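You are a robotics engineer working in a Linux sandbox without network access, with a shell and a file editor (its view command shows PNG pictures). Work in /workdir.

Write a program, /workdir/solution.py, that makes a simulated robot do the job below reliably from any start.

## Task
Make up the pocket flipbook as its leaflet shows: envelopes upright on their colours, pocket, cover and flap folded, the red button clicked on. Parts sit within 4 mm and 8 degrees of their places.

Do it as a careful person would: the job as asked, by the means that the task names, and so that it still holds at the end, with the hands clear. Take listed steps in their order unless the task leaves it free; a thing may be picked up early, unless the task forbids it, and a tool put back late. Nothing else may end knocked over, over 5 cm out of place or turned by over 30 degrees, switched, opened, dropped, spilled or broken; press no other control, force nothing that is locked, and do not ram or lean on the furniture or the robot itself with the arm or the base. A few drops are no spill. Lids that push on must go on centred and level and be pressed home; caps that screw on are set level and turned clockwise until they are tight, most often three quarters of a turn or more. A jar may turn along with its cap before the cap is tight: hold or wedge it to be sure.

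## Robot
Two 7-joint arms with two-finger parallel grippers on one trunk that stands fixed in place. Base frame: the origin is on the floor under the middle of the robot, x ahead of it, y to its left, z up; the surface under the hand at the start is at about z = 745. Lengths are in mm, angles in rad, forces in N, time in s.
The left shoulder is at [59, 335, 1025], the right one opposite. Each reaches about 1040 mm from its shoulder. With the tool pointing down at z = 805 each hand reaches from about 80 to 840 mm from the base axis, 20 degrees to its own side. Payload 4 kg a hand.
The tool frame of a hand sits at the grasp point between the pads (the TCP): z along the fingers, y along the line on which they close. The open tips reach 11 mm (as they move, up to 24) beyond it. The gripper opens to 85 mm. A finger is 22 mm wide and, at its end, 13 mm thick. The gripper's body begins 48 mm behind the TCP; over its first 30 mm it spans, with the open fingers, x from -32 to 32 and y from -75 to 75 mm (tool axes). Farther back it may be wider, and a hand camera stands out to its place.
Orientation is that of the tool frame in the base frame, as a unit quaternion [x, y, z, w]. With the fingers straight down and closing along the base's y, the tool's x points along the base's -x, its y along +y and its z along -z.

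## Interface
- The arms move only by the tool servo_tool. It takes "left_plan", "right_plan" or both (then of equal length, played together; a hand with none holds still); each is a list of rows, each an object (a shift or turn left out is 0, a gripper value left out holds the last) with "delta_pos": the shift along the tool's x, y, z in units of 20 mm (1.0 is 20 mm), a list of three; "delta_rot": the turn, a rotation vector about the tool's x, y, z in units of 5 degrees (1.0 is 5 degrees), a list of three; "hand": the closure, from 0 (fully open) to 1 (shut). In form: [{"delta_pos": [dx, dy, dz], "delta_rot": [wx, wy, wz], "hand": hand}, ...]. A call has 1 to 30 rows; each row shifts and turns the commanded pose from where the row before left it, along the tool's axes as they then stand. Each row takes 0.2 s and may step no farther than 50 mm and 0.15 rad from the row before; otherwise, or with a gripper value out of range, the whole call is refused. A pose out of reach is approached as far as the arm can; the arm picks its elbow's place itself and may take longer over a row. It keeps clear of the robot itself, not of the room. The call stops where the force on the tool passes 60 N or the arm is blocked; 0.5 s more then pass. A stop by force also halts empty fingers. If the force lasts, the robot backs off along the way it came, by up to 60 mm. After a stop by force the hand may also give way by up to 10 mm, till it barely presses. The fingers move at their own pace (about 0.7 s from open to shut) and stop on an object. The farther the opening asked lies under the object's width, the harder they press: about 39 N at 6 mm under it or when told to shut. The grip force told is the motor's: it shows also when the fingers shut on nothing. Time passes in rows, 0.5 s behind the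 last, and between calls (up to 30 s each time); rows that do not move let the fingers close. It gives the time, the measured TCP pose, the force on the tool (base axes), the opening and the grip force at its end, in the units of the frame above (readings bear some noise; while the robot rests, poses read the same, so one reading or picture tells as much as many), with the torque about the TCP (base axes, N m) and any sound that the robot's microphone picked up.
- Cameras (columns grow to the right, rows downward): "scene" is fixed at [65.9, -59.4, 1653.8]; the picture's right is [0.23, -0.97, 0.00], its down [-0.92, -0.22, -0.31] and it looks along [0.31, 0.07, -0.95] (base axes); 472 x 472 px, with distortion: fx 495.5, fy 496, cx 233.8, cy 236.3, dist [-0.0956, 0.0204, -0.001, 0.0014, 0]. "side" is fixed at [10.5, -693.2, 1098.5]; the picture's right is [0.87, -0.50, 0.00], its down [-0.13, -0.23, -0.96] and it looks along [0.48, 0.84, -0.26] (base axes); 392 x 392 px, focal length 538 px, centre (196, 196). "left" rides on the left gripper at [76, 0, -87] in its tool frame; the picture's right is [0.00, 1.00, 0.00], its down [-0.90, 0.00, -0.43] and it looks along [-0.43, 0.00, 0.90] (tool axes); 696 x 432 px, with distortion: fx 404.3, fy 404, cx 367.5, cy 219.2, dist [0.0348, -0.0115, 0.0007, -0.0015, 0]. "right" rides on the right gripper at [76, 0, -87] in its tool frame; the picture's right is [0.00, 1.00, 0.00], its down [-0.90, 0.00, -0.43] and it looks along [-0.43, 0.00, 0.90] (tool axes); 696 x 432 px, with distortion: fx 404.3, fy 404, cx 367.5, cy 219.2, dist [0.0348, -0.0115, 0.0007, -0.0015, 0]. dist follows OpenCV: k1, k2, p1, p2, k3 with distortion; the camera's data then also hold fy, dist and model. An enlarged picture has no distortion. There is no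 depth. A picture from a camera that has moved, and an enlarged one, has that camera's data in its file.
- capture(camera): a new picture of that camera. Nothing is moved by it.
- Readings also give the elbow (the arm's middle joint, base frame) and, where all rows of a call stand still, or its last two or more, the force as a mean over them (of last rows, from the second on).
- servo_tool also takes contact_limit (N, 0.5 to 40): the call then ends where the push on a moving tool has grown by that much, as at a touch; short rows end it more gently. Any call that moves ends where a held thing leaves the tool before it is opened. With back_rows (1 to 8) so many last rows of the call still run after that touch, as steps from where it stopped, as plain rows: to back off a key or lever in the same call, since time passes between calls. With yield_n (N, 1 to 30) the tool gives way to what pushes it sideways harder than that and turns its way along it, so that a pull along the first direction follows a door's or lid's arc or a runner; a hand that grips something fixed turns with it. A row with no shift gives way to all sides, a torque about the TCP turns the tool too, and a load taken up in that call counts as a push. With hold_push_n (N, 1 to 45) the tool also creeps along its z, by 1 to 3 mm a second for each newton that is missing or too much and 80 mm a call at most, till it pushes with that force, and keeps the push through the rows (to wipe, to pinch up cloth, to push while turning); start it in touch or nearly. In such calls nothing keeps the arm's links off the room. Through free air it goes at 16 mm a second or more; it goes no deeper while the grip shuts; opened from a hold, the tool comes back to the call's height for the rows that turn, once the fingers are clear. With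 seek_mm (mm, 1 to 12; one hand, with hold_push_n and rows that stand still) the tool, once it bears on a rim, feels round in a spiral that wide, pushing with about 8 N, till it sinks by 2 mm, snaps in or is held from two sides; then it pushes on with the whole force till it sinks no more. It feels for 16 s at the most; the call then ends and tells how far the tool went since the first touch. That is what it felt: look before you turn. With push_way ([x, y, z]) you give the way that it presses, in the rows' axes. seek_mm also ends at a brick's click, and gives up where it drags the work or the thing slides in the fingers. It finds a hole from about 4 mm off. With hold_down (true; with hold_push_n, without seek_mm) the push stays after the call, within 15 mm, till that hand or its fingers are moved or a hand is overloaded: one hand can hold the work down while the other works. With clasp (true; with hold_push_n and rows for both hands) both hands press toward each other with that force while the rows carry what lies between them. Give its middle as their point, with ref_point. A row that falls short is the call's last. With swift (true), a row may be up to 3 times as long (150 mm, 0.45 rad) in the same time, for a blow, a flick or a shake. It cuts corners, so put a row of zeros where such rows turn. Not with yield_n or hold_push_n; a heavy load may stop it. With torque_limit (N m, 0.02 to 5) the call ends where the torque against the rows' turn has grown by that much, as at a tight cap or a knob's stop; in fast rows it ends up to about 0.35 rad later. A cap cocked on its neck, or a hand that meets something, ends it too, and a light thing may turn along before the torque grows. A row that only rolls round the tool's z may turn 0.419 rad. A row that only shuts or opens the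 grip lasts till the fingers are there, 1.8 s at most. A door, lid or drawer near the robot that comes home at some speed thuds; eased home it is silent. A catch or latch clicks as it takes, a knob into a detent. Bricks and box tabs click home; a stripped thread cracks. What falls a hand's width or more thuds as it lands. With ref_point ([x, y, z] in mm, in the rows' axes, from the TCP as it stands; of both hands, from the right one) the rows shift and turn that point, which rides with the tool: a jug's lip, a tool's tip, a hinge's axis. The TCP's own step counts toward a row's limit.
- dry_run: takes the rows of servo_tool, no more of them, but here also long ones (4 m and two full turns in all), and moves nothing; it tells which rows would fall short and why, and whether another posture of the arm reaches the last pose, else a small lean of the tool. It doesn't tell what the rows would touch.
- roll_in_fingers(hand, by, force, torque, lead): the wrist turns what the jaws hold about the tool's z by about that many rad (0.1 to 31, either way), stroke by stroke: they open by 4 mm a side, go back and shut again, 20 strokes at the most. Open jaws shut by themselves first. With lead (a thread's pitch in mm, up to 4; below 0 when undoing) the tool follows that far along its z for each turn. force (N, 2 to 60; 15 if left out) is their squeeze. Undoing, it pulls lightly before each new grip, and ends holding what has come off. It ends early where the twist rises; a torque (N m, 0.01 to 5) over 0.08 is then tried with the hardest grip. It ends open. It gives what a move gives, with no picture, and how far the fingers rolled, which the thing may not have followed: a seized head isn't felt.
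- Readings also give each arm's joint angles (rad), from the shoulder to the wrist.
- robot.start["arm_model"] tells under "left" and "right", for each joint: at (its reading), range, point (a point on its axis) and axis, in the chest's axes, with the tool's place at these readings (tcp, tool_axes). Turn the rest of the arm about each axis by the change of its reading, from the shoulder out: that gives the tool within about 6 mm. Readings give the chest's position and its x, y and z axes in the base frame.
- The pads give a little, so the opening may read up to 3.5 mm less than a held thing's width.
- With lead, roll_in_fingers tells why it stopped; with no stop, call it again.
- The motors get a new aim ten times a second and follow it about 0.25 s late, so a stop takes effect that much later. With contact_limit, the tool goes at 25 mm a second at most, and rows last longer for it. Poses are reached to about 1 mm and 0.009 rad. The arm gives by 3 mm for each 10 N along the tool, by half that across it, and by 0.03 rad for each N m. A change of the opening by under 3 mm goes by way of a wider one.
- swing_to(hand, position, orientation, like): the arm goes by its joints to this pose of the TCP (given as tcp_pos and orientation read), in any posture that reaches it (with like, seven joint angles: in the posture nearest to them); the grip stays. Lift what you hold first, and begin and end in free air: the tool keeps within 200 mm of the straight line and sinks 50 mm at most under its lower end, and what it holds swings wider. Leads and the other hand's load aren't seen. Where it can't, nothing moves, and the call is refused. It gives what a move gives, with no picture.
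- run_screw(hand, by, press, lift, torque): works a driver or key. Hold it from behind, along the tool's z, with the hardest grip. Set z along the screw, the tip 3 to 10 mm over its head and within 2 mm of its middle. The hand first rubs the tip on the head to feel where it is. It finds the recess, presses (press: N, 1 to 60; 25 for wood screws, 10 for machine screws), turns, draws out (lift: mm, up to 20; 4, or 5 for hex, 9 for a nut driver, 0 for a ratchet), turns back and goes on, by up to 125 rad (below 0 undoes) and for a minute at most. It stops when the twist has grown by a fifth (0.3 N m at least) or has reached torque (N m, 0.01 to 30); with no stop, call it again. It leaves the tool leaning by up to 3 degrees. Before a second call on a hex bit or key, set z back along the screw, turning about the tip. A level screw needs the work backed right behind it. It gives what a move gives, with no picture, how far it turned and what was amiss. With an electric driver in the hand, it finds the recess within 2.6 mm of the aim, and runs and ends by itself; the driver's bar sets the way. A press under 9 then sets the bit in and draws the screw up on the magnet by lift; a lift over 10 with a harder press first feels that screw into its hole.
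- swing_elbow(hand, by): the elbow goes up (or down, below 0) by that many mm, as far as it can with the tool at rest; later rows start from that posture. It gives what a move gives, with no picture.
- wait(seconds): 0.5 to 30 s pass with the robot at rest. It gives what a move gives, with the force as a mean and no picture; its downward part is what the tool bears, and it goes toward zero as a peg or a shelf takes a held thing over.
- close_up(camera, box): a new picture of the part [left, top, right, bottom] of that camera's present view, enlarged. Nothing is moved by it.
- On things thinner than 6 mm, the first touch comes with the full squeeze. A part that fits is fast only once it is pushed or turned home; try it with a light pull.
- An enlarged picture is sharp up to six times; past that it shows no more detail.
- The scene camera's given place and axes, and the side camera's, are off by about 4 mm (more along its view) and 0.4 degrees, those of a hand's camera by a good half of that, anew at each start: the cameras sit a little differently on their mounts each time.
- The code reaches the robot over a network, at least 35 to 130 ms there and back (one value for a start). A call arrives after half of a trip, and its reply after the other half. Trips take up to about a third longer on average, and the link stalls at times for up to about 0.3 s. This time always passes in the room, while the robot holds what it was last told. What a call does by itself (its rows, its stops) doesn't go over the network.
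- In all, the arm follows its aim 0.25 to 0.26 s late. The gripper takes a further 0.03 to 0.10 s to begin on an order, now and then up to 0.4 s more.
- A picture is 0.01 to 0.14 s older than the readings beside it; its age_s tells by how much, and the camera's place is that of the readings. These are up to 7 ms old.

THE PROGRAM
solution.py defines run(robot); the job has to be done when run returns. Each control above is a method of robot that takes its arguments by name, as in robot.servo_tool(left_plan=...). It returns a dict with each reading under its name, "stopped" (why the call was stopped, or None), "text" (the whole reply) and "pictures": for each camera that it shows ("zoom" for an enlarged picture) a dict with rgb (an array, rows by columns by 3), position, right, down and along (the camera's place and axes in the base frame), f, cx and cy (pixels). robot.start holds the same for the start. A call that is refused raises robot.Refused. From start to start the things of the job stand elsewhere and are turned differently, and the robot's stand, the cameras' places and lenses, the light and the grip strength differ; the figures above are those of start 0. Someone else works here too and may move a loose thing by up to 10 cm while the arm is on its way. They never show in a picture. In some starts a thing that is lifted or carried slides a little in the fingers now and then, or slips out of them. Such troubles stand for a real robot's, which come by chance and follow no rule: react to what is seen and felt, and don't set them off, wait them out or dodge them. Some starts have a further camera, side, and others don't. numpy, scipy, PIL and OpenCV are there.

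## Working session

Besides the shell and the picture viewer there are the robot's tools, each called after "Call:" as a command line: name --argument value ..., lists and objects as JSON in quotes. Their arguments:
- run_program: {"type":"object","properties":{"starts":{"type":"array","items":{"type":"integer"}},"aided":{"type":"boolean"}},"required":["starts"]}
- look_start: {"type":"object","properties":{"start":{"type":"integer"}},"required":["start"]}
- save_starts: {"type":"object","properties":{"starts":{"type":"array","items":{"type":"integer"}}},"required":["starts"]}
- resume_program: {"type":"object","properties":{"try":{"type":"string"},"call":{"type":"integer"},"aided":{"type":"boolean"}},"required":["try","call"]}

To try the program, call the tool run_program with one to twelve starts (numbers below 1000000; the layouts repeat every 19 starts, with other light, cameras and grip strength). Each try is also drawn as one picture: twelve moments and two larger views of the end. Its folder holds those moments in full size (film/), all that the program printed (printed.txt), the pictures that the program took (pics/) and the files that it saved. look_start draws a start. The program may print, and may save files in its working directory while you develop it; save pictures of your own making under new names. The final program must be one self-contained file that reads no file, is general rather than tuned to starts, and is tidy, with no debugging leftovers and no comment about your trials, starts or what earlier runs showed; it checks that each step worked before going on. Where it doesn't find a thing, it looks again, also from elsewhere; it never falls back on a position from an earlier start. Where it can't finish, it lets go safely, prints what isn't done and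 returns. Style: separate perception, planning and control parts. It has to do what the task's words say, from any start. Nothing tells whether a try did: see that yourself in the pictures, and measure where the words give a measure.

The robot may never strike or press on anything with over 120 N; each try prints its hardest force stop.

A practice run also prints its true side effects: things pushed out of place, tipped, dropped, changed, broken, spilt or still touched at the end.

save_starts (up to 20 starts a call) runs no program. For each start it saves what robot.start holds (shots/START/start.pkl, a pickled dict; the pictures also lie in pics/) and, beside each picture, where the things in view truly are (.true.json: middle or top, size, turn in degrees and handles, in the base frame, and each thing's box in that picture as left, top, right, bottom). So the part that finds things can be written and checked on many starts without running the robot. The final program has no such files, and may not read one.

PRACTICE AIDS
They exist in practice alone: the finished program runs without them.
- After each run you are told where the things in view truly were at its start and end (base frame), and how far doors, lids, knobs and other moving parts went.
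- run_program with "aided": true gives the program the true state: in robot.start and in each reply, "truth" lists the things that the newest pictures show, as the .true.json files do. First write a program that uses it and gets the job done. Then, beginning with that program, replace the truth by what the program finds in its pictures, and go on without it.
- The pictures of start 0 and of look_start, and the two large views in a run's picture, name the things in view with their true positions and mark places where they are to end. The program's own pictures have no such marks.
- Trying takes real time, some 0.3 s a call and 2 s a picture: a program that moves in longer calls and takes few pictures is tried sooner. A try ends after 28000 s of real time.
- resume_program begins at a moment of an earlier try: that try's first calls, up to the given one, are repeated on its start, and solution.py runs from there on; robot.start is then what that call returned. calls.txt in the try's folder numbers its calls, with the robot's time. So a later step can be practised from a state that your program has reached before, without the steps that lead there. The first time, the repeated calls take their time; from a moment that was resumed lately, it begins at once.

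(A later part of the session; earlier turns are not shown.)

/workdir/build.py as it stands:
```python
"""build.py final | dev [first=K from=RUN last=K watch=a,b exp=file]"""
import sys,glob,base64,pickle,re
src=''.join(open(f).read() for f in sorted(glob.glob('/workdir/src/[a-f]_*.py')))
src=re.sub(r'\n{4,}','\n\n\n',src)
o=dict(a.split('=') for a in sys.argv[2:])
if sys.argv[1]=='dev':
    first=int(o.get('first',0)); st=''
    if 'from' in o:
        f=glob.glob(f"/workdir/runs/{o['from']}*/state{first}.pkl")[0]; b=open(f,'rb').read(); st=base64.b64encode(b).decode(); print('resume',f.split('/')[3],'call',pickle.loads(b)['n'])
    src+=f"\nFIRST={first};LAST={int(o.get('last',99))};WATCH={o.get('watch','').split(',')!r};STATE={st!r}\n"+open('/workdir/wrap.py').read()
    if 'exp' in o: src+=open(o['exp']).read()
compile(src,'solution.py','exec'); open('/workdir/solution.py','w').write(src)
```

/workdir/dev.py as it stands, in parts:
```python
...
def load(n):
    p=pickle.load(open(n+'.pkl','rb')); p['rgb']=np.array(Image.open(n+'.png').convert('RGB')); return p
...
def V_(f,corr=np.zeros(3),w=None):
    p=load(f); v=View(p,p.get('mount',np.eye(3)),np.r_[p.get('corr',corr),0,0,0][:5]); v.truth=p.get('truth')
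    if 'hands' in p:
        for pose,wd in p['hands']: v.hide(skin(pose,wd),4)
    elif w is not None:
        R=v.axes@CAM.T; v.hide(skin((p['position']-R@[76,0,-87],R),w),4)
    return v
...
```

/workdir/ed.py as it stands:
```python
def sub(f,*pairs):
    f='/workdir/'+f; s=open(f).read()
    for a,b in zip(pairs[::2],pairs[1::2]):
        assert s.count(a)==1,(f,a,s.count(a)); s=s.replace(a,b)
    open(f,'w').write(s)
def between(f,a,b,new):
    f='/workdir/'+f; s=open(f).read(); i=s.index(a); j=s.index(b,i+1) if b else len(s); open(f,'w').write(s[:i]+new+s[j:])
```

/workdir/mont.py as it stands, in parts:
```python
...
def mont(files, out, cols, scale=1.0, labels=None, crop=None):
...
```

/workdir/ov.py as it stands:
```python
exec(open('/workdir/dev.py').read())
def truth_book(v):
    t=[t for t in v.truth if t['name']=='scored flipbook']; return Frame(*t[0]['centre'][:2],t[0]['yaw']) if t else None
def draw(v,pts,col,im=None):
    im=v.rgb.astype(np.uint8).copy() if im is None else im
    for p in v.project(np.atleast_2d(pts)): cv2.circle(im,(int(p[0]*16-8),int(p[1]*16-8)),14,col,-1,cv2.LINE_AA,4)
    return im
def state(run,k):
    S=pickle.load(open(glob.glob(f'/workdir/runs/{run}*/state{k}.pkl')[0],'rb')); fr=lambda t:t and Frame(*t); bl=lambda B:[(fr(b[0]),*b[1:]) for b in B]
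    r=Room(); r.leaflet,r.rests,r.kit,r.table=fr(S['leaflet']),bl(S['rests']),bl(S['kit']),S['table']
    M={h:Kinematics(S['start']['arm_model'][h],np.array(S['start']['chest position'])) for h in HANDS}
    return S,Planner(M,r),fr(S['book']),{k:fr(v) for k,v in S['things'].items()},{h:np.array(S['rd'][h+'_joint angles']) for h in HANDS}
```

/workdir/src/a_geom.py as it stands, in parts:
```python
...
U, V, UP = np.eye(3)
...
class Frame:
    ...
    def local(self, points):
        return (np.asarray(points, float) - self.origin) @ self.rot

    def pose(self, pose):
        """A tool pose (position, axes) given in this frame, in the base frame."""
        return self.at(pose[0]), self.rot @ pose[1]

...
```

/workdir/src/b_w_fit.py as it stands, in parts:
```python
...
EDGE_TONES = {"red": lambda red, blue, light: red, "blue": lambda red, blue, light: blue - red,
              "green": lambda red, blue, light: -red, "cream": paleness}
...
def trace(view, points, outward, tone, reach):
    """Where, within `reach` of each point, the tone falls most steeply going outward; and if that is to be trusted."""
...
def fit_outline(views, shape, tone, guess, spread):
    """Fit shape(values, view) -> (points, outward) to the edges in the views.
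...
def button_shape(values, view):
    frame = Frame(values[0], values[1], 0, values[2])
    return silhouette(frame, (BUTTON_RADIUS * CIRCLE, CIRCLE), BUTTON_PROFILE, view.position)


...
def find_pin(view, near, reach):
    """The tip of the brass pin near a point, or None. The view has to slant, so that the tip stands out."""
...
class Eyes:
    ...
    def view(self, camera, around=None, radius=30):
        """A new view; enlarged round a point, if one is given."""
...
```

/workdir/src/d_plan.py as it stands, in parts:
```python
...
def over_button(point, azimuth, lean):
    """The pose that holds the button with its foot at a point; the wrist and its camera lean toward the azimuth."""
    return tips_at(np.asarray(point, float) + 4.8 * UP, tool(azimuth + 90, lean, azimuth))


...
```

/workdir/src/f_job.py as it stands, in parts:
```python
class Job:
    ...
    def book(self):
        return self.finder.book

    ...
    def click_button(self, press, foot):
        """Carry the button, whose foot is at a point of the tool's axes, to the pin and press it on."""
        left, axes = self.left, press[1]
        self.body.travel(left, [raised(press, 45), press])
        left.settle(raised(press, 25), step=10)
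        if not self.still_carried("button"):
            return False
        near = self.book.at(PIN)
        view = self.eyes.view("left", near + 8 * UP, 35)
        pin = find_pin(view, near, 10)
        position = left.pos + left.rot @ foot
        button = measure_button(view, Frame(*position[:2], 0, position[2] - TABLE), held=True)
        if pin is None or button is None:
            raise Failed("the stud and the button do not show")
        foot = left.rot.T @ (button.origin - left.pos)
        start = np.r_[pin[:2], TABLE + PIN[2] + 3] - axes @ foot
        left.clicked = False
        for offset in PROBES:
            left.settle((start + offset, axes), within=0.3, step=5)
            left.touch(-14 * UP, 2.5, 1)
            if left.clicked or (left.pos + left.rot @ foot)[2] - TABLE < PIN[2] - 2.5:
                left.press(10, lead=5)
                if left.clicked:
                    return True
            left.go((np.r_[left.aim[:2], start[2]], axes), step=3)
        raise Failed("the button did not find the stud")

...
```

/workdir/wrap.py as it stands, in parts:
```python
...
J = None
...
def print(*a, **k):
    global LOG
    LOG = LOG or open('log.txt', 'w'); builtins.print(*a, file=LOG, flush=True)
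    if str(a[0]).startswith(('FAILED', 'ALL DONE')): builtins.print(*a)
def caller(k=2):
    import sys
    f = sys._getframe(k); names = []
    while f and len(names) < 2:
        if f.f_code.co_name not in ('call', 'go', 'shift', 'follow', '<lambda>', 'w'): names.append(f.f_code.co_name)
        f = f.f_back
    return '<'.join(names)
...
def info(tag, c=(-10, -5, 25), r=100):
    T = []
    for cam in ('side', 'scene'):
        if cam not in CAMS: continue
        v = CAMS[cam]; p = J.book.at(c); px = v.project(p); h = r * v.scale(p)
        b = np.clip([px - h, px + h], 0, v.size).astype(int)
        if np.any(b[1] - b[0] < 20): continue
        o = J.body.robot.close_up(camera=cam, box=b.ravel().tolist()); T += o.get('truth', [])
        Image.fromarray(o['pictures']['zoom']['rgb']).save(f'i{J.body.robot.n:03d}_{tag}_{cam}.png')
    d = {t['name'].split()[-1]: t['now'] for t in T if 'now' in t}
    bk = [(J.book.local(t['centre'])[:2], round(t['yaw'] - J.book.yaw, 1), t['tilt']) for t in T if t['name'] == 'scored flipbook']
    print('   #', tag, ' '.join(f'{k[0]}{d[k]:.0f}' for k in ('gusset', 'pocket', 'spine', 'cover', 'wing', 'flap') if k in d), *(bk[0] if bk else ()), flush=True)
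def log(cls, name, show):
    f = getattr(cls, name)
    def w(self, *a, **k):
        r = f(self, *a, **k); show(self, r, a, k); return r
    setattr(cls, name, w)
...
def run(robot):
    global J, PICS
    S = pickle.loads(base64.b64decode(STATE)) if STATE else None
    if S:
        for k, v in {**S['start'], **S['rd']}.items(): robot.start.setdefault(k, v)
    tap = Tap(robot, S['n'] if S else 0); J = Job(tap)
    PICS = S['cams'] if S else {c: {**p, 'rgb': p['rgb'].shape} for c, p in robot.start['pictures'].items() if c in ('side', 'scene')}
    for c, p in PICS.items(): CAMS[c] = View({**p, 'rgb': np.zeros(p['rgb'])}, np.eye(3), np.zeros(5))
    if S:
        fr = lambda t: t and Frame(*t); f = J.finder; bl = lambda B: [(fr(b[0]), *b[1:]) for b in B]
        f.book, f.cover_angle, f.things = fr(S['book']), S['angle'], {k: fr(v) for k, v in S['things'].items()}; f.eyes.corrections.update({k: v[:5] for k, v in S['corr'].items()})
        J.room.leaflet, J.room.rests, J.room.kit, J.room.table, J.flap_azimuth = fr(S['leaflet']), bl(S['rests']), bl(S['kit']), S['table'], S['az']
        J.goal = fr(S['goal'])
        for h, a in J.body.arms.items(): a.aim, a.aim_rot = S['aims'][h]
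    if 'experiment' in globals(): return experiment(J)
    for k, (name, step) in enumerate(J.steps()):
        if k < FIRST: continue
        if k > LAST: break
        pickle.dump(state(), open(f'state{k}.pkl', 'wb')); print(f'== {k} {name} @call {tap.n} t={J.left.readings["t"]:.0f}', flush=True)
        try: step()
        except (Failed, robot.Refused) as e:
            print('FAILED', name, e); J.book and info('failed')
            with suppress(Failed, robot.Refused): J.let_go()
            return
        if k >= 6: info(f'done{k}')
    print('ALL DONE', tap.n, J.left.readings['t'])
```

View /workdir/view/m.png

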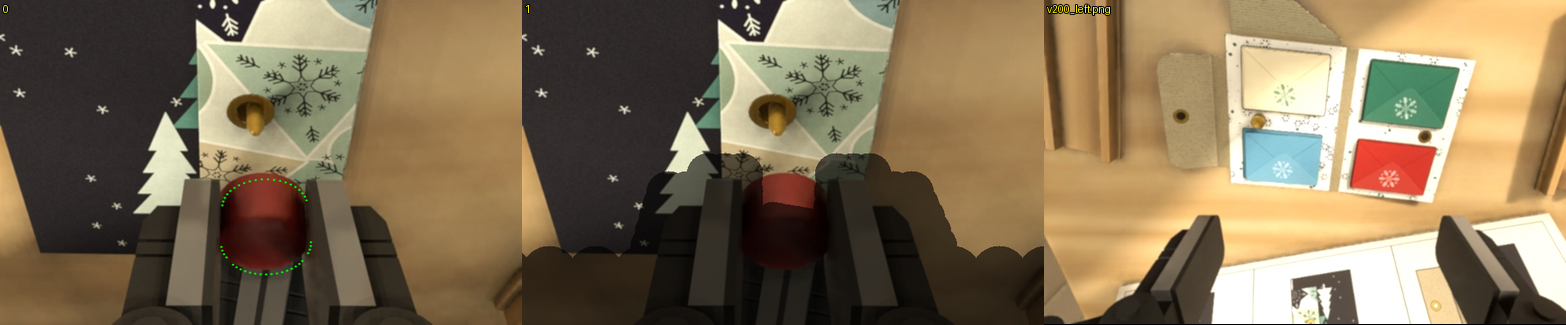

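```bash
cd /workdir; python - <<'EOF'
exec(open('/workdir/ov.py').read())
f='runs/051_start5/v303_left'; v=V_(f); v.free[:]=1; p=load(f); c=np.array([380,-51,789.]); pose=p['hands'][0][0]
ims=[]
for sp in (0.01,6):
    val,sh=fit_outline([v],button_shape,EDGE_TONES['red'],[c[0],c[1],38],[20,20,sp]); print(val,sh,pose[1].T@([val[0],val[1],745+val[2]]-pose[0]))
    pts,o=button_shape(val,v); ims.append(cv2.resize(draw(v,pts,(0,255,0))[200:400,250:450],None,fx=2.5,fy=2.5))
    fo,seen,good=trace(v,pts,o,EDGE_TONES['red'],1.2); print(np.round(np.sum((fo-pts)*o,1),1)[good])
print(pose[1].T@(c-6*UP-pose[0]), over_button([0,0,0],0,17)[1].T@-over_button([0,0,0],0,17)[0])
mont(ims,'view/m.png',2,1)
EOF
```

```text
[381.71 -50.48  38.  ] 0.9777777777777777 [ 2.31 -0.77 27.83]
[ 0.   0.   0.   0.   0.  -0.  -0.  -0.  -0.  -0.1 -0.5 -0.4 -0.2 -0.   0.2  0.2  0.2  0.3  0.2 -0.  -0.1 -0.1  0.   0.1 -0.  -0.   0.  -0.   0.   0.1  0.1 -0.1 -0.3
 -0.4 -0.6 -0.   0.   0.   0.   0.1  0.   0.   0.1  0.1  0. ]
[381.74 -50.48  38.03] 0.9777777777777777 [ 2.34 -0.77 27.8 ]
[ 0.   0.   0.   0.   0.  -0.  -0.  -0.  -0.  -0.1 -0.5 -0.4 -0.2 -0.   0.2  0.1  0.2  0.3  0.2 -0.  -0.1 -0.1  0.   0.1 -0.  -0.   0.  -0.   0.   0.1  0.1 -0.1 -0.3
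 -0.4 -0.6 -0.   0.   0.   0.   0.1  0.   0.   0.1  0.1  0. ]
[ 0.73 -0.09 28.31] [ 1.4  -0.   28.59]
```

View /workdir/view/m.png

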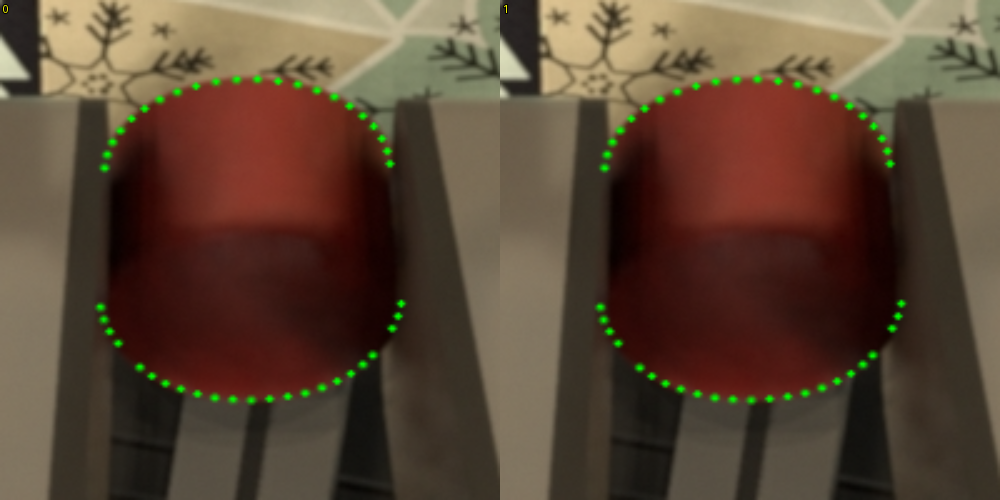

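```bash
cd /workdir; python - <<'EOF'
from ed import *
sub('src/f_job.py','''        pin = find_pin(view, near, 10)
''','''        view.free[:] = 1
        pin = find_pin(view, near, 10)
''')
sub('wrap.py',"    if 'experiment' in","    log(Arm, 'settle', lambda a, r, args, k: caller(3).startswith('click_button') and k.get('within') and (info('probe', (19, 0, 20), 40), print('   true button-pin', [J.book.local(t['centre'])[:2] - J.book.local(b['centre'])[:2] - [19, 0] for t in INFO if 'button' in t['name'] for b in INFO if b['name'] == 'scored flipbook'][:1])))\n    if 'experiment' in",
"    d = {t['name'].split","    global INFO; INFO = T\n    d = {t['name'].split")
EOF
cat > lg.sh <<'EOF'
# lg.sh RUN [from-step [to-step]]
f=$(ls -d /workdir/runs/$1*/log.txt | head -1)
awk -v a=${2:-0} -v b=${3:-99} '/^== /{k=$2} k>=a&&k<=b' $f | grep -v "travel<" | sed 's/<[a-z_]*//; s/  */ /g; s/\[ /[/g; s/\. / /g; s/\.\]/]/g; s/-0 /0 /g' | cut -c1-${4:-170}
EOF
python build.py dev && python -c "import solution"
```

```text
(no output)
```

Call:
run_program --starts '[31,22,16,4,13,7]' --aided true

```text
start 31: the program ran to its end; ended at 533 s after 280 calls; force stops 0; side effects: none; picture: runs/052_start31/film.png
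truly, at the start (base frame, mm): scored flipbook middle [481.0, -29.0, 755.0], turned -109.0 degrees; hook-backed envelope middle [483.0, 156.0, 759.0], turned -87.0 degrees; hook-backed envelope middle [430.0, -257.0, 759.0], turned -76.0 degrees; hook-backed envelope middle [514.0, -235.0, 759.0], turned -76.0 degrees; hook-backed envelope middle [397.0, 151.0, 759.0], turned -87.0 degrees; closure button middle [338.0, 53.0, 751.0], turned -123.0 degrees; snowy roof middle [472.0, 248.0, 775.0], turned -90.0 degrees; window wall middle [569.0, 280.0, 780.0], turned -90.0 degrees; tall fir half middle [631.0, 260.0, 797.0], turned -90.0 degrees; envelope rest middle [440.0, 153.0, 751.0], turned 3.0 degrees; gable wall middle [631.0, 344.0, 806.0], turned -90.0 degrees; scored flipbook cover middle [511.0, 59.0, 751.0], turned to 6.9 degrees (shut 90.0, open 0.0); short fir half middle [569.0, 364.0, 785.0], turned -90.0 degrees; battery tea light middle [370.0, 255.0, 763.0], turned -90.0 degrees; scored flipbook spine middle [497.0, 16.0, 746.0], turned to -0.0 degrees (shut 90.0, open 0.0); scored flipbook gusset middle [422.0, -9.0, 746.0], turned to -0.0 degrees (shut 90.0, open 0.0)
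truly, at the end (base frame, mm): scored flipbook middle [478.0, -33.0, 755.0], turned -110.0 degrees; hook-backed envelope middle [507.0, -43.0, 750.0], turned 70.0 degrees; hook-backed envelope middle [448.0, -23.0, 753.0], turned 70.0 degrees; hook-backed envelope middle [507.0, -44.0, 748.0], turned -110.0 degrees; hook-backed envelope middle [450.0, -24.0, 748.0], turned -109.0 degrees; closure button middle [471.0, -51.0, 764.0], turned 143.0 degrees; village base middle [400.0, 480.0, 754.0], turned -90.0 degrees; battery tea light middle [370.0, 255.0, 763.0], turned -90.0 degrees; door wall middle [569.0, 448.0, 796.0], turned -90.0 degrees; snowy roof middle [472.0, 248.0, 775.0], turned -90.0 degrees; short fir half middle [569.0, 364.0, 785.0], turned -90.0 degrees; window wall middle [569.0, 532.0, 790.0], turned -90.0 degrees; envelope rest middle [472.0, -246.0, 751.0], turned 14.0 degrees; window wall middle [569.0, 280.0, 780.0], turned -90.0 degrees; window wall middle [631.0, 428.0, 790.0], turned -90.0 degrees; gable wall middle [631.0, 344.0, 806.0], turned -90.0 degrees
truly, parts that move: scored flipbook cover turns from 90 (shut) to 0 (open) degrees: 6.9 at the start, 2.9 to 81.2 on the way, 80.6 at the end; scored flipbook spine turns from 90 (shut) to 0 (open) degrees: -0 at the start, -3.2 to 104.4 on the way, 99 at the end; scored flipbook gusset turns from 90 (shut) to 0 (open) degrees: -0 at the start, -0 to 46.4 on the way, 44.4 at the end; scored flipbook closure flap turns from 90 (shut) to 0 (open) degrees: 22 at the start, -0.2 to 86 on the way, 83.7 at the end; scored flipbook wing turns from 90 (shut) to 0 (open) degrees: -0 at the start, -2 to 95.9 on the way, 95.3 at the end; scored flipbook pocket turns from 90 (shut) to 0 (open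) degrees: 20 at the start, 20 to 155.7 on the way, 132.3 at the end
ALL DONE 280 532.3

start 22: the program ran to its end; ended at 357 s after 212 calls; force stops 0; side effects: none; picture: runs/052_start22/film.png
truly, at the start (base frame, mm): scored flipbook middle [452.0, -33.0, 755.0], turned -86.0 degrees; hook-backed envelope middle [480.0, 137.0, 759.0], turned -80.0 degrees; hook-backed envelope middle [407.0, -232.0, 759.0], turned -90.0 degrees; hook-backed envelope middle [493.0, -233.0, 759.0], turned -90.0 degrees; hook-backed envelope middle [395.0, 122.0, 759.0], turned -80.0 degrees; closure button middle [461.0, -135.0, 751.0], turned -157.0 degrees; scored flipbook cover middle [446.0, 60.0, 751.0], turned to 6.9 degrees (shut 90.0, open 0.0); envelope rest middle [438.0, 130.0, 751.0], turned 10.0 degrees; snowy roof middle [472.0, 248.0, 775.0], turned -90.0 degrees; window wall middle [569.0, 280.0, 780.0], turned -90.0 degrees; tall fir half middle [631.0, 260.0, 797.0], turned -90.0 degrees; pocket flipbook leaflet middle [668.0, -84.0, 878.0], turned -90.0 degrees; scored flipbook spine middle [449.0, 14.0, 746.0], turned to -0.0 degrees (shut 90.0, open 0.0); envelope rest middle [450.0, -233.0, 751.0], turned 0.0 degrees; scored flipbook closure flap middle [458.0, -103.0, 752.0], turned to 22.0 degrees (shut 90.0, open 0.0); gable wall middle [631.0, 344.0, 806.0], turned -90.0 degrees
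truly, at the end (base frame, mm): scored flipbook middle [456.0, -42.0, 755.0], turned -88.0 degrees; hook-backed envelope middle [482.0, 51.0, 751.0], turned -88.0 degrees; hook-backed envelope middle [406.0, -232.0, 759.0], turned -93.0 degrees; hook-backed envelope middle [491.0, -214.0, 759.0], turned -98.0 degrees; hook-backed envelope middle [425.0, -43.0, 748.0], turned -88.0 degrees; closure button middle [504.0, -177.0, 751.0], turned -154.0 degrees; village base middle [400.0, 480.0, 754.0], turned -90.0 degrees; battery tea light middle [370.0, 255.0, 763.0], turned -90.0 degrees; door wall middle [569.0, 448.0, 796.0], turned -90.0 degrees; snowy roof middle [472.0, 248.0, 775.0], turned -90.0 degrees; short fir half middle [569.0, 364.0, 785.0], turned -90.0 degrees; window wall middle [569.0, 532.0, 790.0], turned -90.0 degrees; envelope rest middle [449.0, -236.0, 751.0], turned -3.0 degrees; window wall middle [569.0, 280.0, 780.0], turned -90.0 degrees; window wall middle [631.0, 428.0, 790.0], turned -90.0 degrees; gable wall middle [631.0, 344.0, 806.0], turned -90.0 degrees
truly, parts that move: scored flipbook cover turns from 90 (shut) to 0 (open) degrees: 6.9 at the start, 3.6 to 6.9 on the way, 4.7 at the end; scored flipbook spine turns from 90 (shut) to 0 (open) degrees: -0 at the start, -2.7 to 0.5 on the way, -0 at the end; scored flipbook closure flap turns from 90 (shut) to 0 (open) degrees: 22 at the start, 10.4 to 22 on the way, 18.2 at the end; scored flipbook wing turns from 90 (shut) to 0 (open) degrees: -0 at the start, -5.2 to 0.5 on the way, 0.5 at the end; scored flipbook pocket turns from 90 (shut) to 0 (open) degrees: 20 at the start, 20 to 20 on the way, 20 at the end; scored flipbook gusset turns from 90 (shut) to 0 (open) degrees: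 -0 at the start, -0 to 0.9 on the way, 0.9 at the end
FAILED the blue envelope the hand did not get over the blue envelope

start 16: the program ran to its end; ended at 525 s after 285 calls; force stops 0; side effects: none; picture: runs/052_start16/film.png
truly, at the start (base frame, mm): scored flipbook middle [429.0, -41.0, 755.0], turned -100.0 degrees; hook-backed envelope middle [398.0, 151.0, 759.0], turned -88.0 degrees; hook-backed envelope middle [331.0, -211.0, 759.0], turned -110.0 degrees; hook-backed envelope middle [412.0, -240.0, 759.0], turned -110.0 degrees; hook-backed envelope middle [312.0, 148.0, 759.0], turned -88.0 degrees; closure button middle [368.0, -125.0, 751.0], turned 73.0 degrees; tall fir half middle [581.0, 260.0, 797.0], turned -90.0 degrees; window wall middle [519.0, 280.0, 780.0], turned -90.0 degrees; snowy roof middle [422.0, 248.0, 775.0], turned -90.0 degrees; scored flipbook cover middle [444.0, 51.0, 751.0], turned to 6.9 degrees (shut 90.0, open 0.0); pocket flipbook leaflet middle [629.0, -63.0, 878.0], turned -86.0 degrees; gable wall middle [581.0, 344.0, 806.0], turned -90.0 degrees; scored flipbook spine middle [437.0, 6.0, 746.0], turned to -0.0 degrees (shut 90.0, open 0.0); envelope rest middle [355.0, 150.0, 751.0], turned 2.0 degrees; envelope rest middle [372.0, -226.0, 751.0], turned -20.0 degrees; scored flipbook closure flap middle [417.0, -110.0, 752.0], turned to 22.0 degrees (shut 90.0, open 0.0)
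truly, at the end (base frame, mm): scored flipbook middle [427.0, -43.0, 755.0], turned -101.0 degrees; hook-backed envelope middle [460.0, -48.0, 750.0], turned 79.0 degrees; hook-backed envelope middle [398.0, -36.0, 753.0], turned 79.0 degrees; hook-backed envelope middle [458.0, -49.0, 748.0], turned -101.0 degrees; hook-backed envelope middle [399.0, -36.0, 748.0], turned -101.0 degrees; closure button middle [423.0, -61.0, 764.0], turned 19.0 degrees; village base middle [350.0, 480.0, 754.0], turned -90.0 degrees; door wall middle [519.0, 448.0, 796.0], turned -90.0 degrees; short fir half middle [519.0, 364.0, 785.0], turned -90.0 degrees; window wall middle [519.0, 532.0, 790.0], turned -90.0 degrees; battery tea light middle [320.0, 255.0, 763.0], turned -90.0 degrees; snowy roof middle [422.0, 248.0, 775.0], turned -90.0 degrees; window wall middle [519.0, 280.0, 780.0], turned -90.0 degrees; window wall middle [581.0, 428.0, 790.0], turned -90.0 degrees; envelope rest middle [372.0, -226.0, 751.0], turned -20.0 degrees; gable wall middle [581.0, 344.0, 806.0], turned -90.0 degrees
truly, parts that move: scored flipbook cover turns from 90 (shut) to 0 (open) degrees: 6.9 at the start, 2.9 to 83.4 on the way, 83 at the end; scored flipbook spine turns from 90 (shut) to 0 (open) degrees: -0 at the start, -3.2 to 99.8 on the way, 96.7 at the end; scored flipbook closure flap turns from 90 (shut) to 0 (open) degrees: 22 at the start, -0.3 to 85.9 on the way, 81.7 at the end; scored flipbook wing turns from 90 (shut) to 0 (open) degrees: -0 at the start, -2.1 to 97.8 on the way, 97.1 at the end; scored flipbook gusset turns from 90 (shut) to 0 (open) degrees: -0 at the start, -0 to 45.8 on the way, 44 at the end; scored flipbook pocket turns from 90 (shut) to 0 (open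) degrees: 20 at the start, 20 to 155.3 on the way, 132.7 at the end
ALL DONE 285 525.1

start 4: the program ran to its end; ended at 144 s after 41 calls; force stops 0; side effects: none; picture: runs/052_start4/film.png
truly, at the start (base frame, mm): scored flipbook middle [521.0, -45.0, 755.0], turned -111.0 degrees; hook-backed envelope middle [748.0, 44.0, 759.0], turned -132.0 degrees; hook-backed envelope middle [397.0, -133.0, 759.0], turned -134.0 degrees; hook-backed envelope middle [459.0, -193.0, 759.0], turned -134.0 degrees; hook-backed envelope middle [684.0, 101.0, 759.0], turned -132.0 degrees; closure button middle [407.0, -9.0, 751.0], turned 132.0 degrees; scored flipbook cover middle [554.0, 42.0, 751.0], turned to 6.9 degrees (shut 90.0, open 0.0); battery tea light middle [689.0, 237.0, 763.0], turned -135.0 degrees; scored flipbook spine middle [538.0, -1.0, 746.0], turned to -0.0 degrees (shut 90.0, open 0.0); scored flipbook gusset middle [463.0, -23.0, 746.0], turned to -0.0 degrees (shut 90.0, open 0.0); scored flipbook pocket middle [443.0, -28.0, 751.0], turned to 20.0 degrees (shut 90.0, open 0.0); snowy roof middle [757.0, 160.0, 775.0], turned -135.0 degrees; envelope rest middle [428.0, -163.0, 751.0], turned -44.0 degrees; envelope rest middle [716.0, 72.0, 751.0], turned -42.0 degrees; scored flipbook closure flap middle [496.0, -111.0, 752.0], turned to 22.0 degrees (shut 90.0, open 0.0); scored flipbook wing middle [504.0, -91.0, 746.0], turned to -0.0 degrees (shut 90.0, open 0.0)
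truly, at the end (base frame, mm): scored flipbook middle [521.0, -45.0, 755.0], turned -111.0 degrees; hook-backed envelope middle [748.0, 44.0, 759.0], turned -132.0 degrees; hook-backed envelope middle [397.0, -133.0, 759.0], turned -134.0 degrees; hook-backed envelope middle [459.0, -193.0, 759.0], turned -134.0 degrees; hook-backed envelope middle [684.0, 101.0, 759.0], turned -132.0 degrees; closure button middle [407.0, -9.0, 751.0], turned 132.0 degrees; envelope rest middle [428.0, -163.0, 751.0], turned -44.0 degrees; scored flipbook closure flap middle [496.0, -111.0, 752.0], turned to 22.0 degrees (shut 90.0, open 0.0)
truly, parts that move: scored flipbook cover turns from 90 (shut) to 0 (open) degrees: 6.9 at the start, 6.9 to 6.9 on the way, 6.9 at the end; scored flipbook spine turns from 90 (shut) to 0 (open) degrees: -0 at the start, -0 to -0 on the way, -0 at the end; scored flipbook gusset turns from 90 (shut) to 0 (open) degrees: -0 at the start, -0 to -0 on the way, -0 at the end; scored flipbook pocket turns from 90 (shut) to 0 (open) degrees: 20 at the start, 20 to 20 on the way, 20 at the end; scored flipbook closure flap turns from 90 (shut) to 0 (open) degrees: 22 at the start, 22 to 22 on the way, 22 at the end; scored flipbook wing turns from 90 (shut) to 0 (open) degrees: -0 at the start, -0 to -0 on the way, -0 at the end
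FAILED finding the parts the button does not show clearly

start 13: the program ran to its end; ended at 688 s after 314 calls; force stops 0; side effects: none; picture: runs/052_start13/film.png
truly, at the start (base frame, mm): scored flipbook middle [381.0, -88.0, 755.0], turned -74.0 degrees; hook-backed envelope middle [397.0, 87.0, 759.0], turned -91.0 degrees; hook-backed envelope middle [323.0, -283.0, 759.0], turned -106.0 degrees; hook-backed envelope middle [405.0, -306.0, 759.0], turned -106.0 degrees; hook-backed envelope middle [311.0, 88.0, 759.0], turned -91.0 degrees; closure button middle [279.0, -41.0, 751.0], turned -109.0 degrees; tall fir half middle [531.0, 210.0, 797.0], turned -90.0 degrees; window wall middle [469.0, 230.0, 780.0], turned -90.0 degrees; envelope rest middle [364.0, -294.0, 751.0], turned -16.0 degrees; snowy roof middle [372.0, 198.0, 775.0], turned -90.0 degrees; envelope rest middle [354.0, 87.0, 751.0], turned -1.0 degrees; pocket flipbook leaflet middle [626.0, -107.0, 878.0], turned -87.0 degrees; scored flipbook cover middle [355.0, 1.0, 751.0], turned to 6.9 degrees (shut 90.0, open 0.0); scored flipbook spine middle [368.0, -42.0, 746.0], turned to -0.0 degrees (shut 90.0, open 0.0); gable wall middle [531.0, 294.0, 806.0], turned -90.0 degrees; scored flipbook closure flap middle [401.0, -156.0, 752.0], turned to 22.0 degrees (shut 90.0, open 0.0)
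truly, at the end (base frame, mm): scored flipbook middle [416.0, -99.0, 755.0], turned -95.0 degrees; hook-backed envelope middle [447.0, -99.0, 750.0], turned 85.0 degrees; hook-backed envelope middle [388.0, -65.0, 792.0], turned 85.0 degrees; hook-backed envelope middle [447.0, -102.0, 748.0], turned -95.0 degrees; hook-backed envelope middle [385.0, -97.0, 748.0], turned -95.0 degrees; closure button middle [505.0, -17.0, 751.0], turned -101.0 degrees; village base middle [300.0, 430.0, 754.0], turned -90.0 degrees; door wall middle [469.0, 398.0, 796.0], turned -90.0 degrees; window wall middle [469.0, 482.0, 790.0], turned -90.0 degrees; short fir half middle [469.0, 314.0, 785.0], turned -90.0 degrees; envelope rest middle [364.0, -294.0, 751.0], turned -16.0 degrees; gable wall middle [531.0, 462.0, 796.0], turned -90.0 degrees; window wall middle [531.0, 378.0, 790.0], turned -90.0 degrees; card holder middle [500.0, 430.0, 752.0], turned -90.0 degrees; gable wall middle [531.0, 294.0, 806.0], turned -90.0 degrees; tall fir half middle [531.0, 546.0, 796.0], turned -90.0 degrees
truly, parts that move: scored flipbook cover turns from 90 (shut) to 0 (open) degrees: 6.9 at the start, 2.8 to 80.6 on the way, 48.8 at the end; scored flipbook spine turns from 90 (shut) to 0 (open) degrees: -0 at the start, -3.1 to 99.8 on the way, 60.5 at the end; scored flipbook closure flap turns from 90 (shut) to 0 (open) degrees: 22 at the start, -0.3 to 86 on the way, 49.6 at the end; scored flipbook gusset turns from 90 (shut) to 0 (open) degrees: -0 at the start, -0 to 47.6 on the way, 26.1 at the end; scored flipbook pocket turns from 90 (shut) to 0 (open) degrees: 20 at the start, 20 to 152.6 on the way, 81.8 at the end; scored flipbook wing turns from 90 (shut) to 0 (open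) degrees: -0 at the start, -2 to 95.3 on the way, 55.6 at the end
FAILED the button the left arm found no free way

start 7: the program ran to its end; ended at 527 s after 301 calls; force stops 0; side effects: none; picture: runs/052_start7/film.png
truly, at the start (base frame, mm): scored flipbook middle [372.0, 70.0, 755.0], turned -110.0 degrees; hook-backed envelope middle [348.0, 257.0, 759.0], turned -77.0 degrees; hook-backed envelope middle [298.0, -104.0, 759.0], turned -111.0 degrees; hook-backed envelope middle [378.0, -136.0, 759.0], turned -111.0 degrees; hook-backed envelope middle [265.0, 237.0, 759.0], turned -77.0 degrees; closure button middle [504.0, -165.0, 751.0], turned -15.0 degrees; window wall middle [469.0, 380.0, 780.0], turned -90.0 degrees; tall fir half middle [531.0, 360.0, 797.0], turned -90.0 degrees; snowy roof middle [372.0, 348.0, 775.0], turned -90.0 degrees; gable wall middle [531.0, 444.0, 806.0], turned -90.0 degrees; short fir half middle [469.0, 464.0, 785.0], turned -90.0 degrees; envelope rest middle [338.0, -120.0, 751.0], turned -21.0 degrees; scored flipbook closure flap middle [348.0, 4.0, 752.0], turned to 22.0 degrees (shut 90.0, open 0.0); envelope rest middle [307.0, 247.0, 751.0], turned 13.0 degrees; scored flipbook wing middle [355.0, 25.0, 746.0], turned to -0.0 degrees (shut 90.0, open 0.0); pocket flipbook leaflet middle [661.0, 51.0, 878.0], turned -89.0 degrees
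truly, at the end (base frame, mm): scored flipbook middle [369.0, 69.0, 755.0], turned -112.0 degrees; hook-backed envelope middle [399.0, 58.0, 750.0], turned 68.0 degrees; hook-backed envelope middle [340.0, 80.0, 753.0], turned 68.0 degrees; hook-backed envelope middle [399.0, 58.0, 748.0], turned -112.0 degrees; hook-backed envelope middle [342.0, 80.0, 748.0], turned -112.0 degrees; closure button middle [362.0, 52.0, 764.0], turned -2.0 degrees; snowy roof middle [372.0, 348.0, 775.0], turned -90.0 degrees; short fir half middle [469.0, 464.0, 785.0], turned -90.0 degrees; window wall middle [469.0, 380.0, 780.0], turned -90.0 degrees; battery tea light middle [270.0, 355.0, 763.0], turned -90.0 degrees; door wall middle [469.0, 548.0, 796.0], turned -90.0 degrees; gable wall middle [531.0, 444.0, 806.0], turned -90.0 degrees; village base middle [300.0, 580.0, 754.0], turned -90.0 degrees; tall fir half middle [531.0, 360.0, 797.0], turned -90.0 degrees; window wall middle [531.0, 528.0, 790.0], turned -90.0 degrees; envelope rest middle [307.0, 247.0, 751.0], turned 13.0 degrees
truly, parts that move: scored flipbook closure flap turns from 90 (shut) to 0 (open) degrees: 22 at the start, -0.3 to 86 on the way, 83.6 at the end; scored flipbook wing turns from 90 (shut) to 0 (open) degrees: -0 at the start, -2.1 to 96.1 on the way, 95.4 at the end; scored flipbook spine turns from 90 (shut) to 0 (open) degrees: -0 at the start, -3.1 to 99.8 on the way, 98.8 at the end; scored flipbook cover turns from 90 (shut) to 0 (open) degrees: 6.9 at the start, 2.8 to 81.5 on the way, 80.8 at the end; scored flipbook gusset turns from 90 (shut) to 0 (open) degrees: -0 at the start, -0 to 45.2 on the way, 42.9 at the end; scored flipbook pocket turns from 90 (shut) to 0 (open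) degrees: 20 at the start, 20 to 157.5 on the way, 133.6 at the end
ALL DONE 301 526.6
```

```bash
cd /workdir; ls; wc -l src/*.py; ls runs | tail -8
```

```text
build.py
coll.py
collect.py
d1.py
dev.py
e1.py
ed.py
exp.py
exp_a.py
expl.py
hh.py
kin.py
lay.json
layouts.py
lg.sh
lib0.py
lib1.py
mk.sh
mkx.py
mont.py
old
ov.py
pics
rectify.py
runs
shots
solution.py
src
start0
t1.py
t10.py
t11.py
t12.py
t13.py
t14.py
t15.py
t2.py
t3.py
t4.py
t5.py
t6.py
t7.py
t8.py
t9.py
top.py
view
wrap.py
  122 src/a_geom.py
  152 src/b_view.py
  234 src/b_w_fit.py
  139 src/c_kin.py
   36 src/d_hand.py
  333 src/d_plan.py
  184 src/e_ctl.py
  115 src/f_find.py
  353 src/f_job.py
   83 src/x_dev.py
 1751 total
051_start3
051_start5
052_start13
052_start16
052_start22
052_start31
052_start4
052_start7
```

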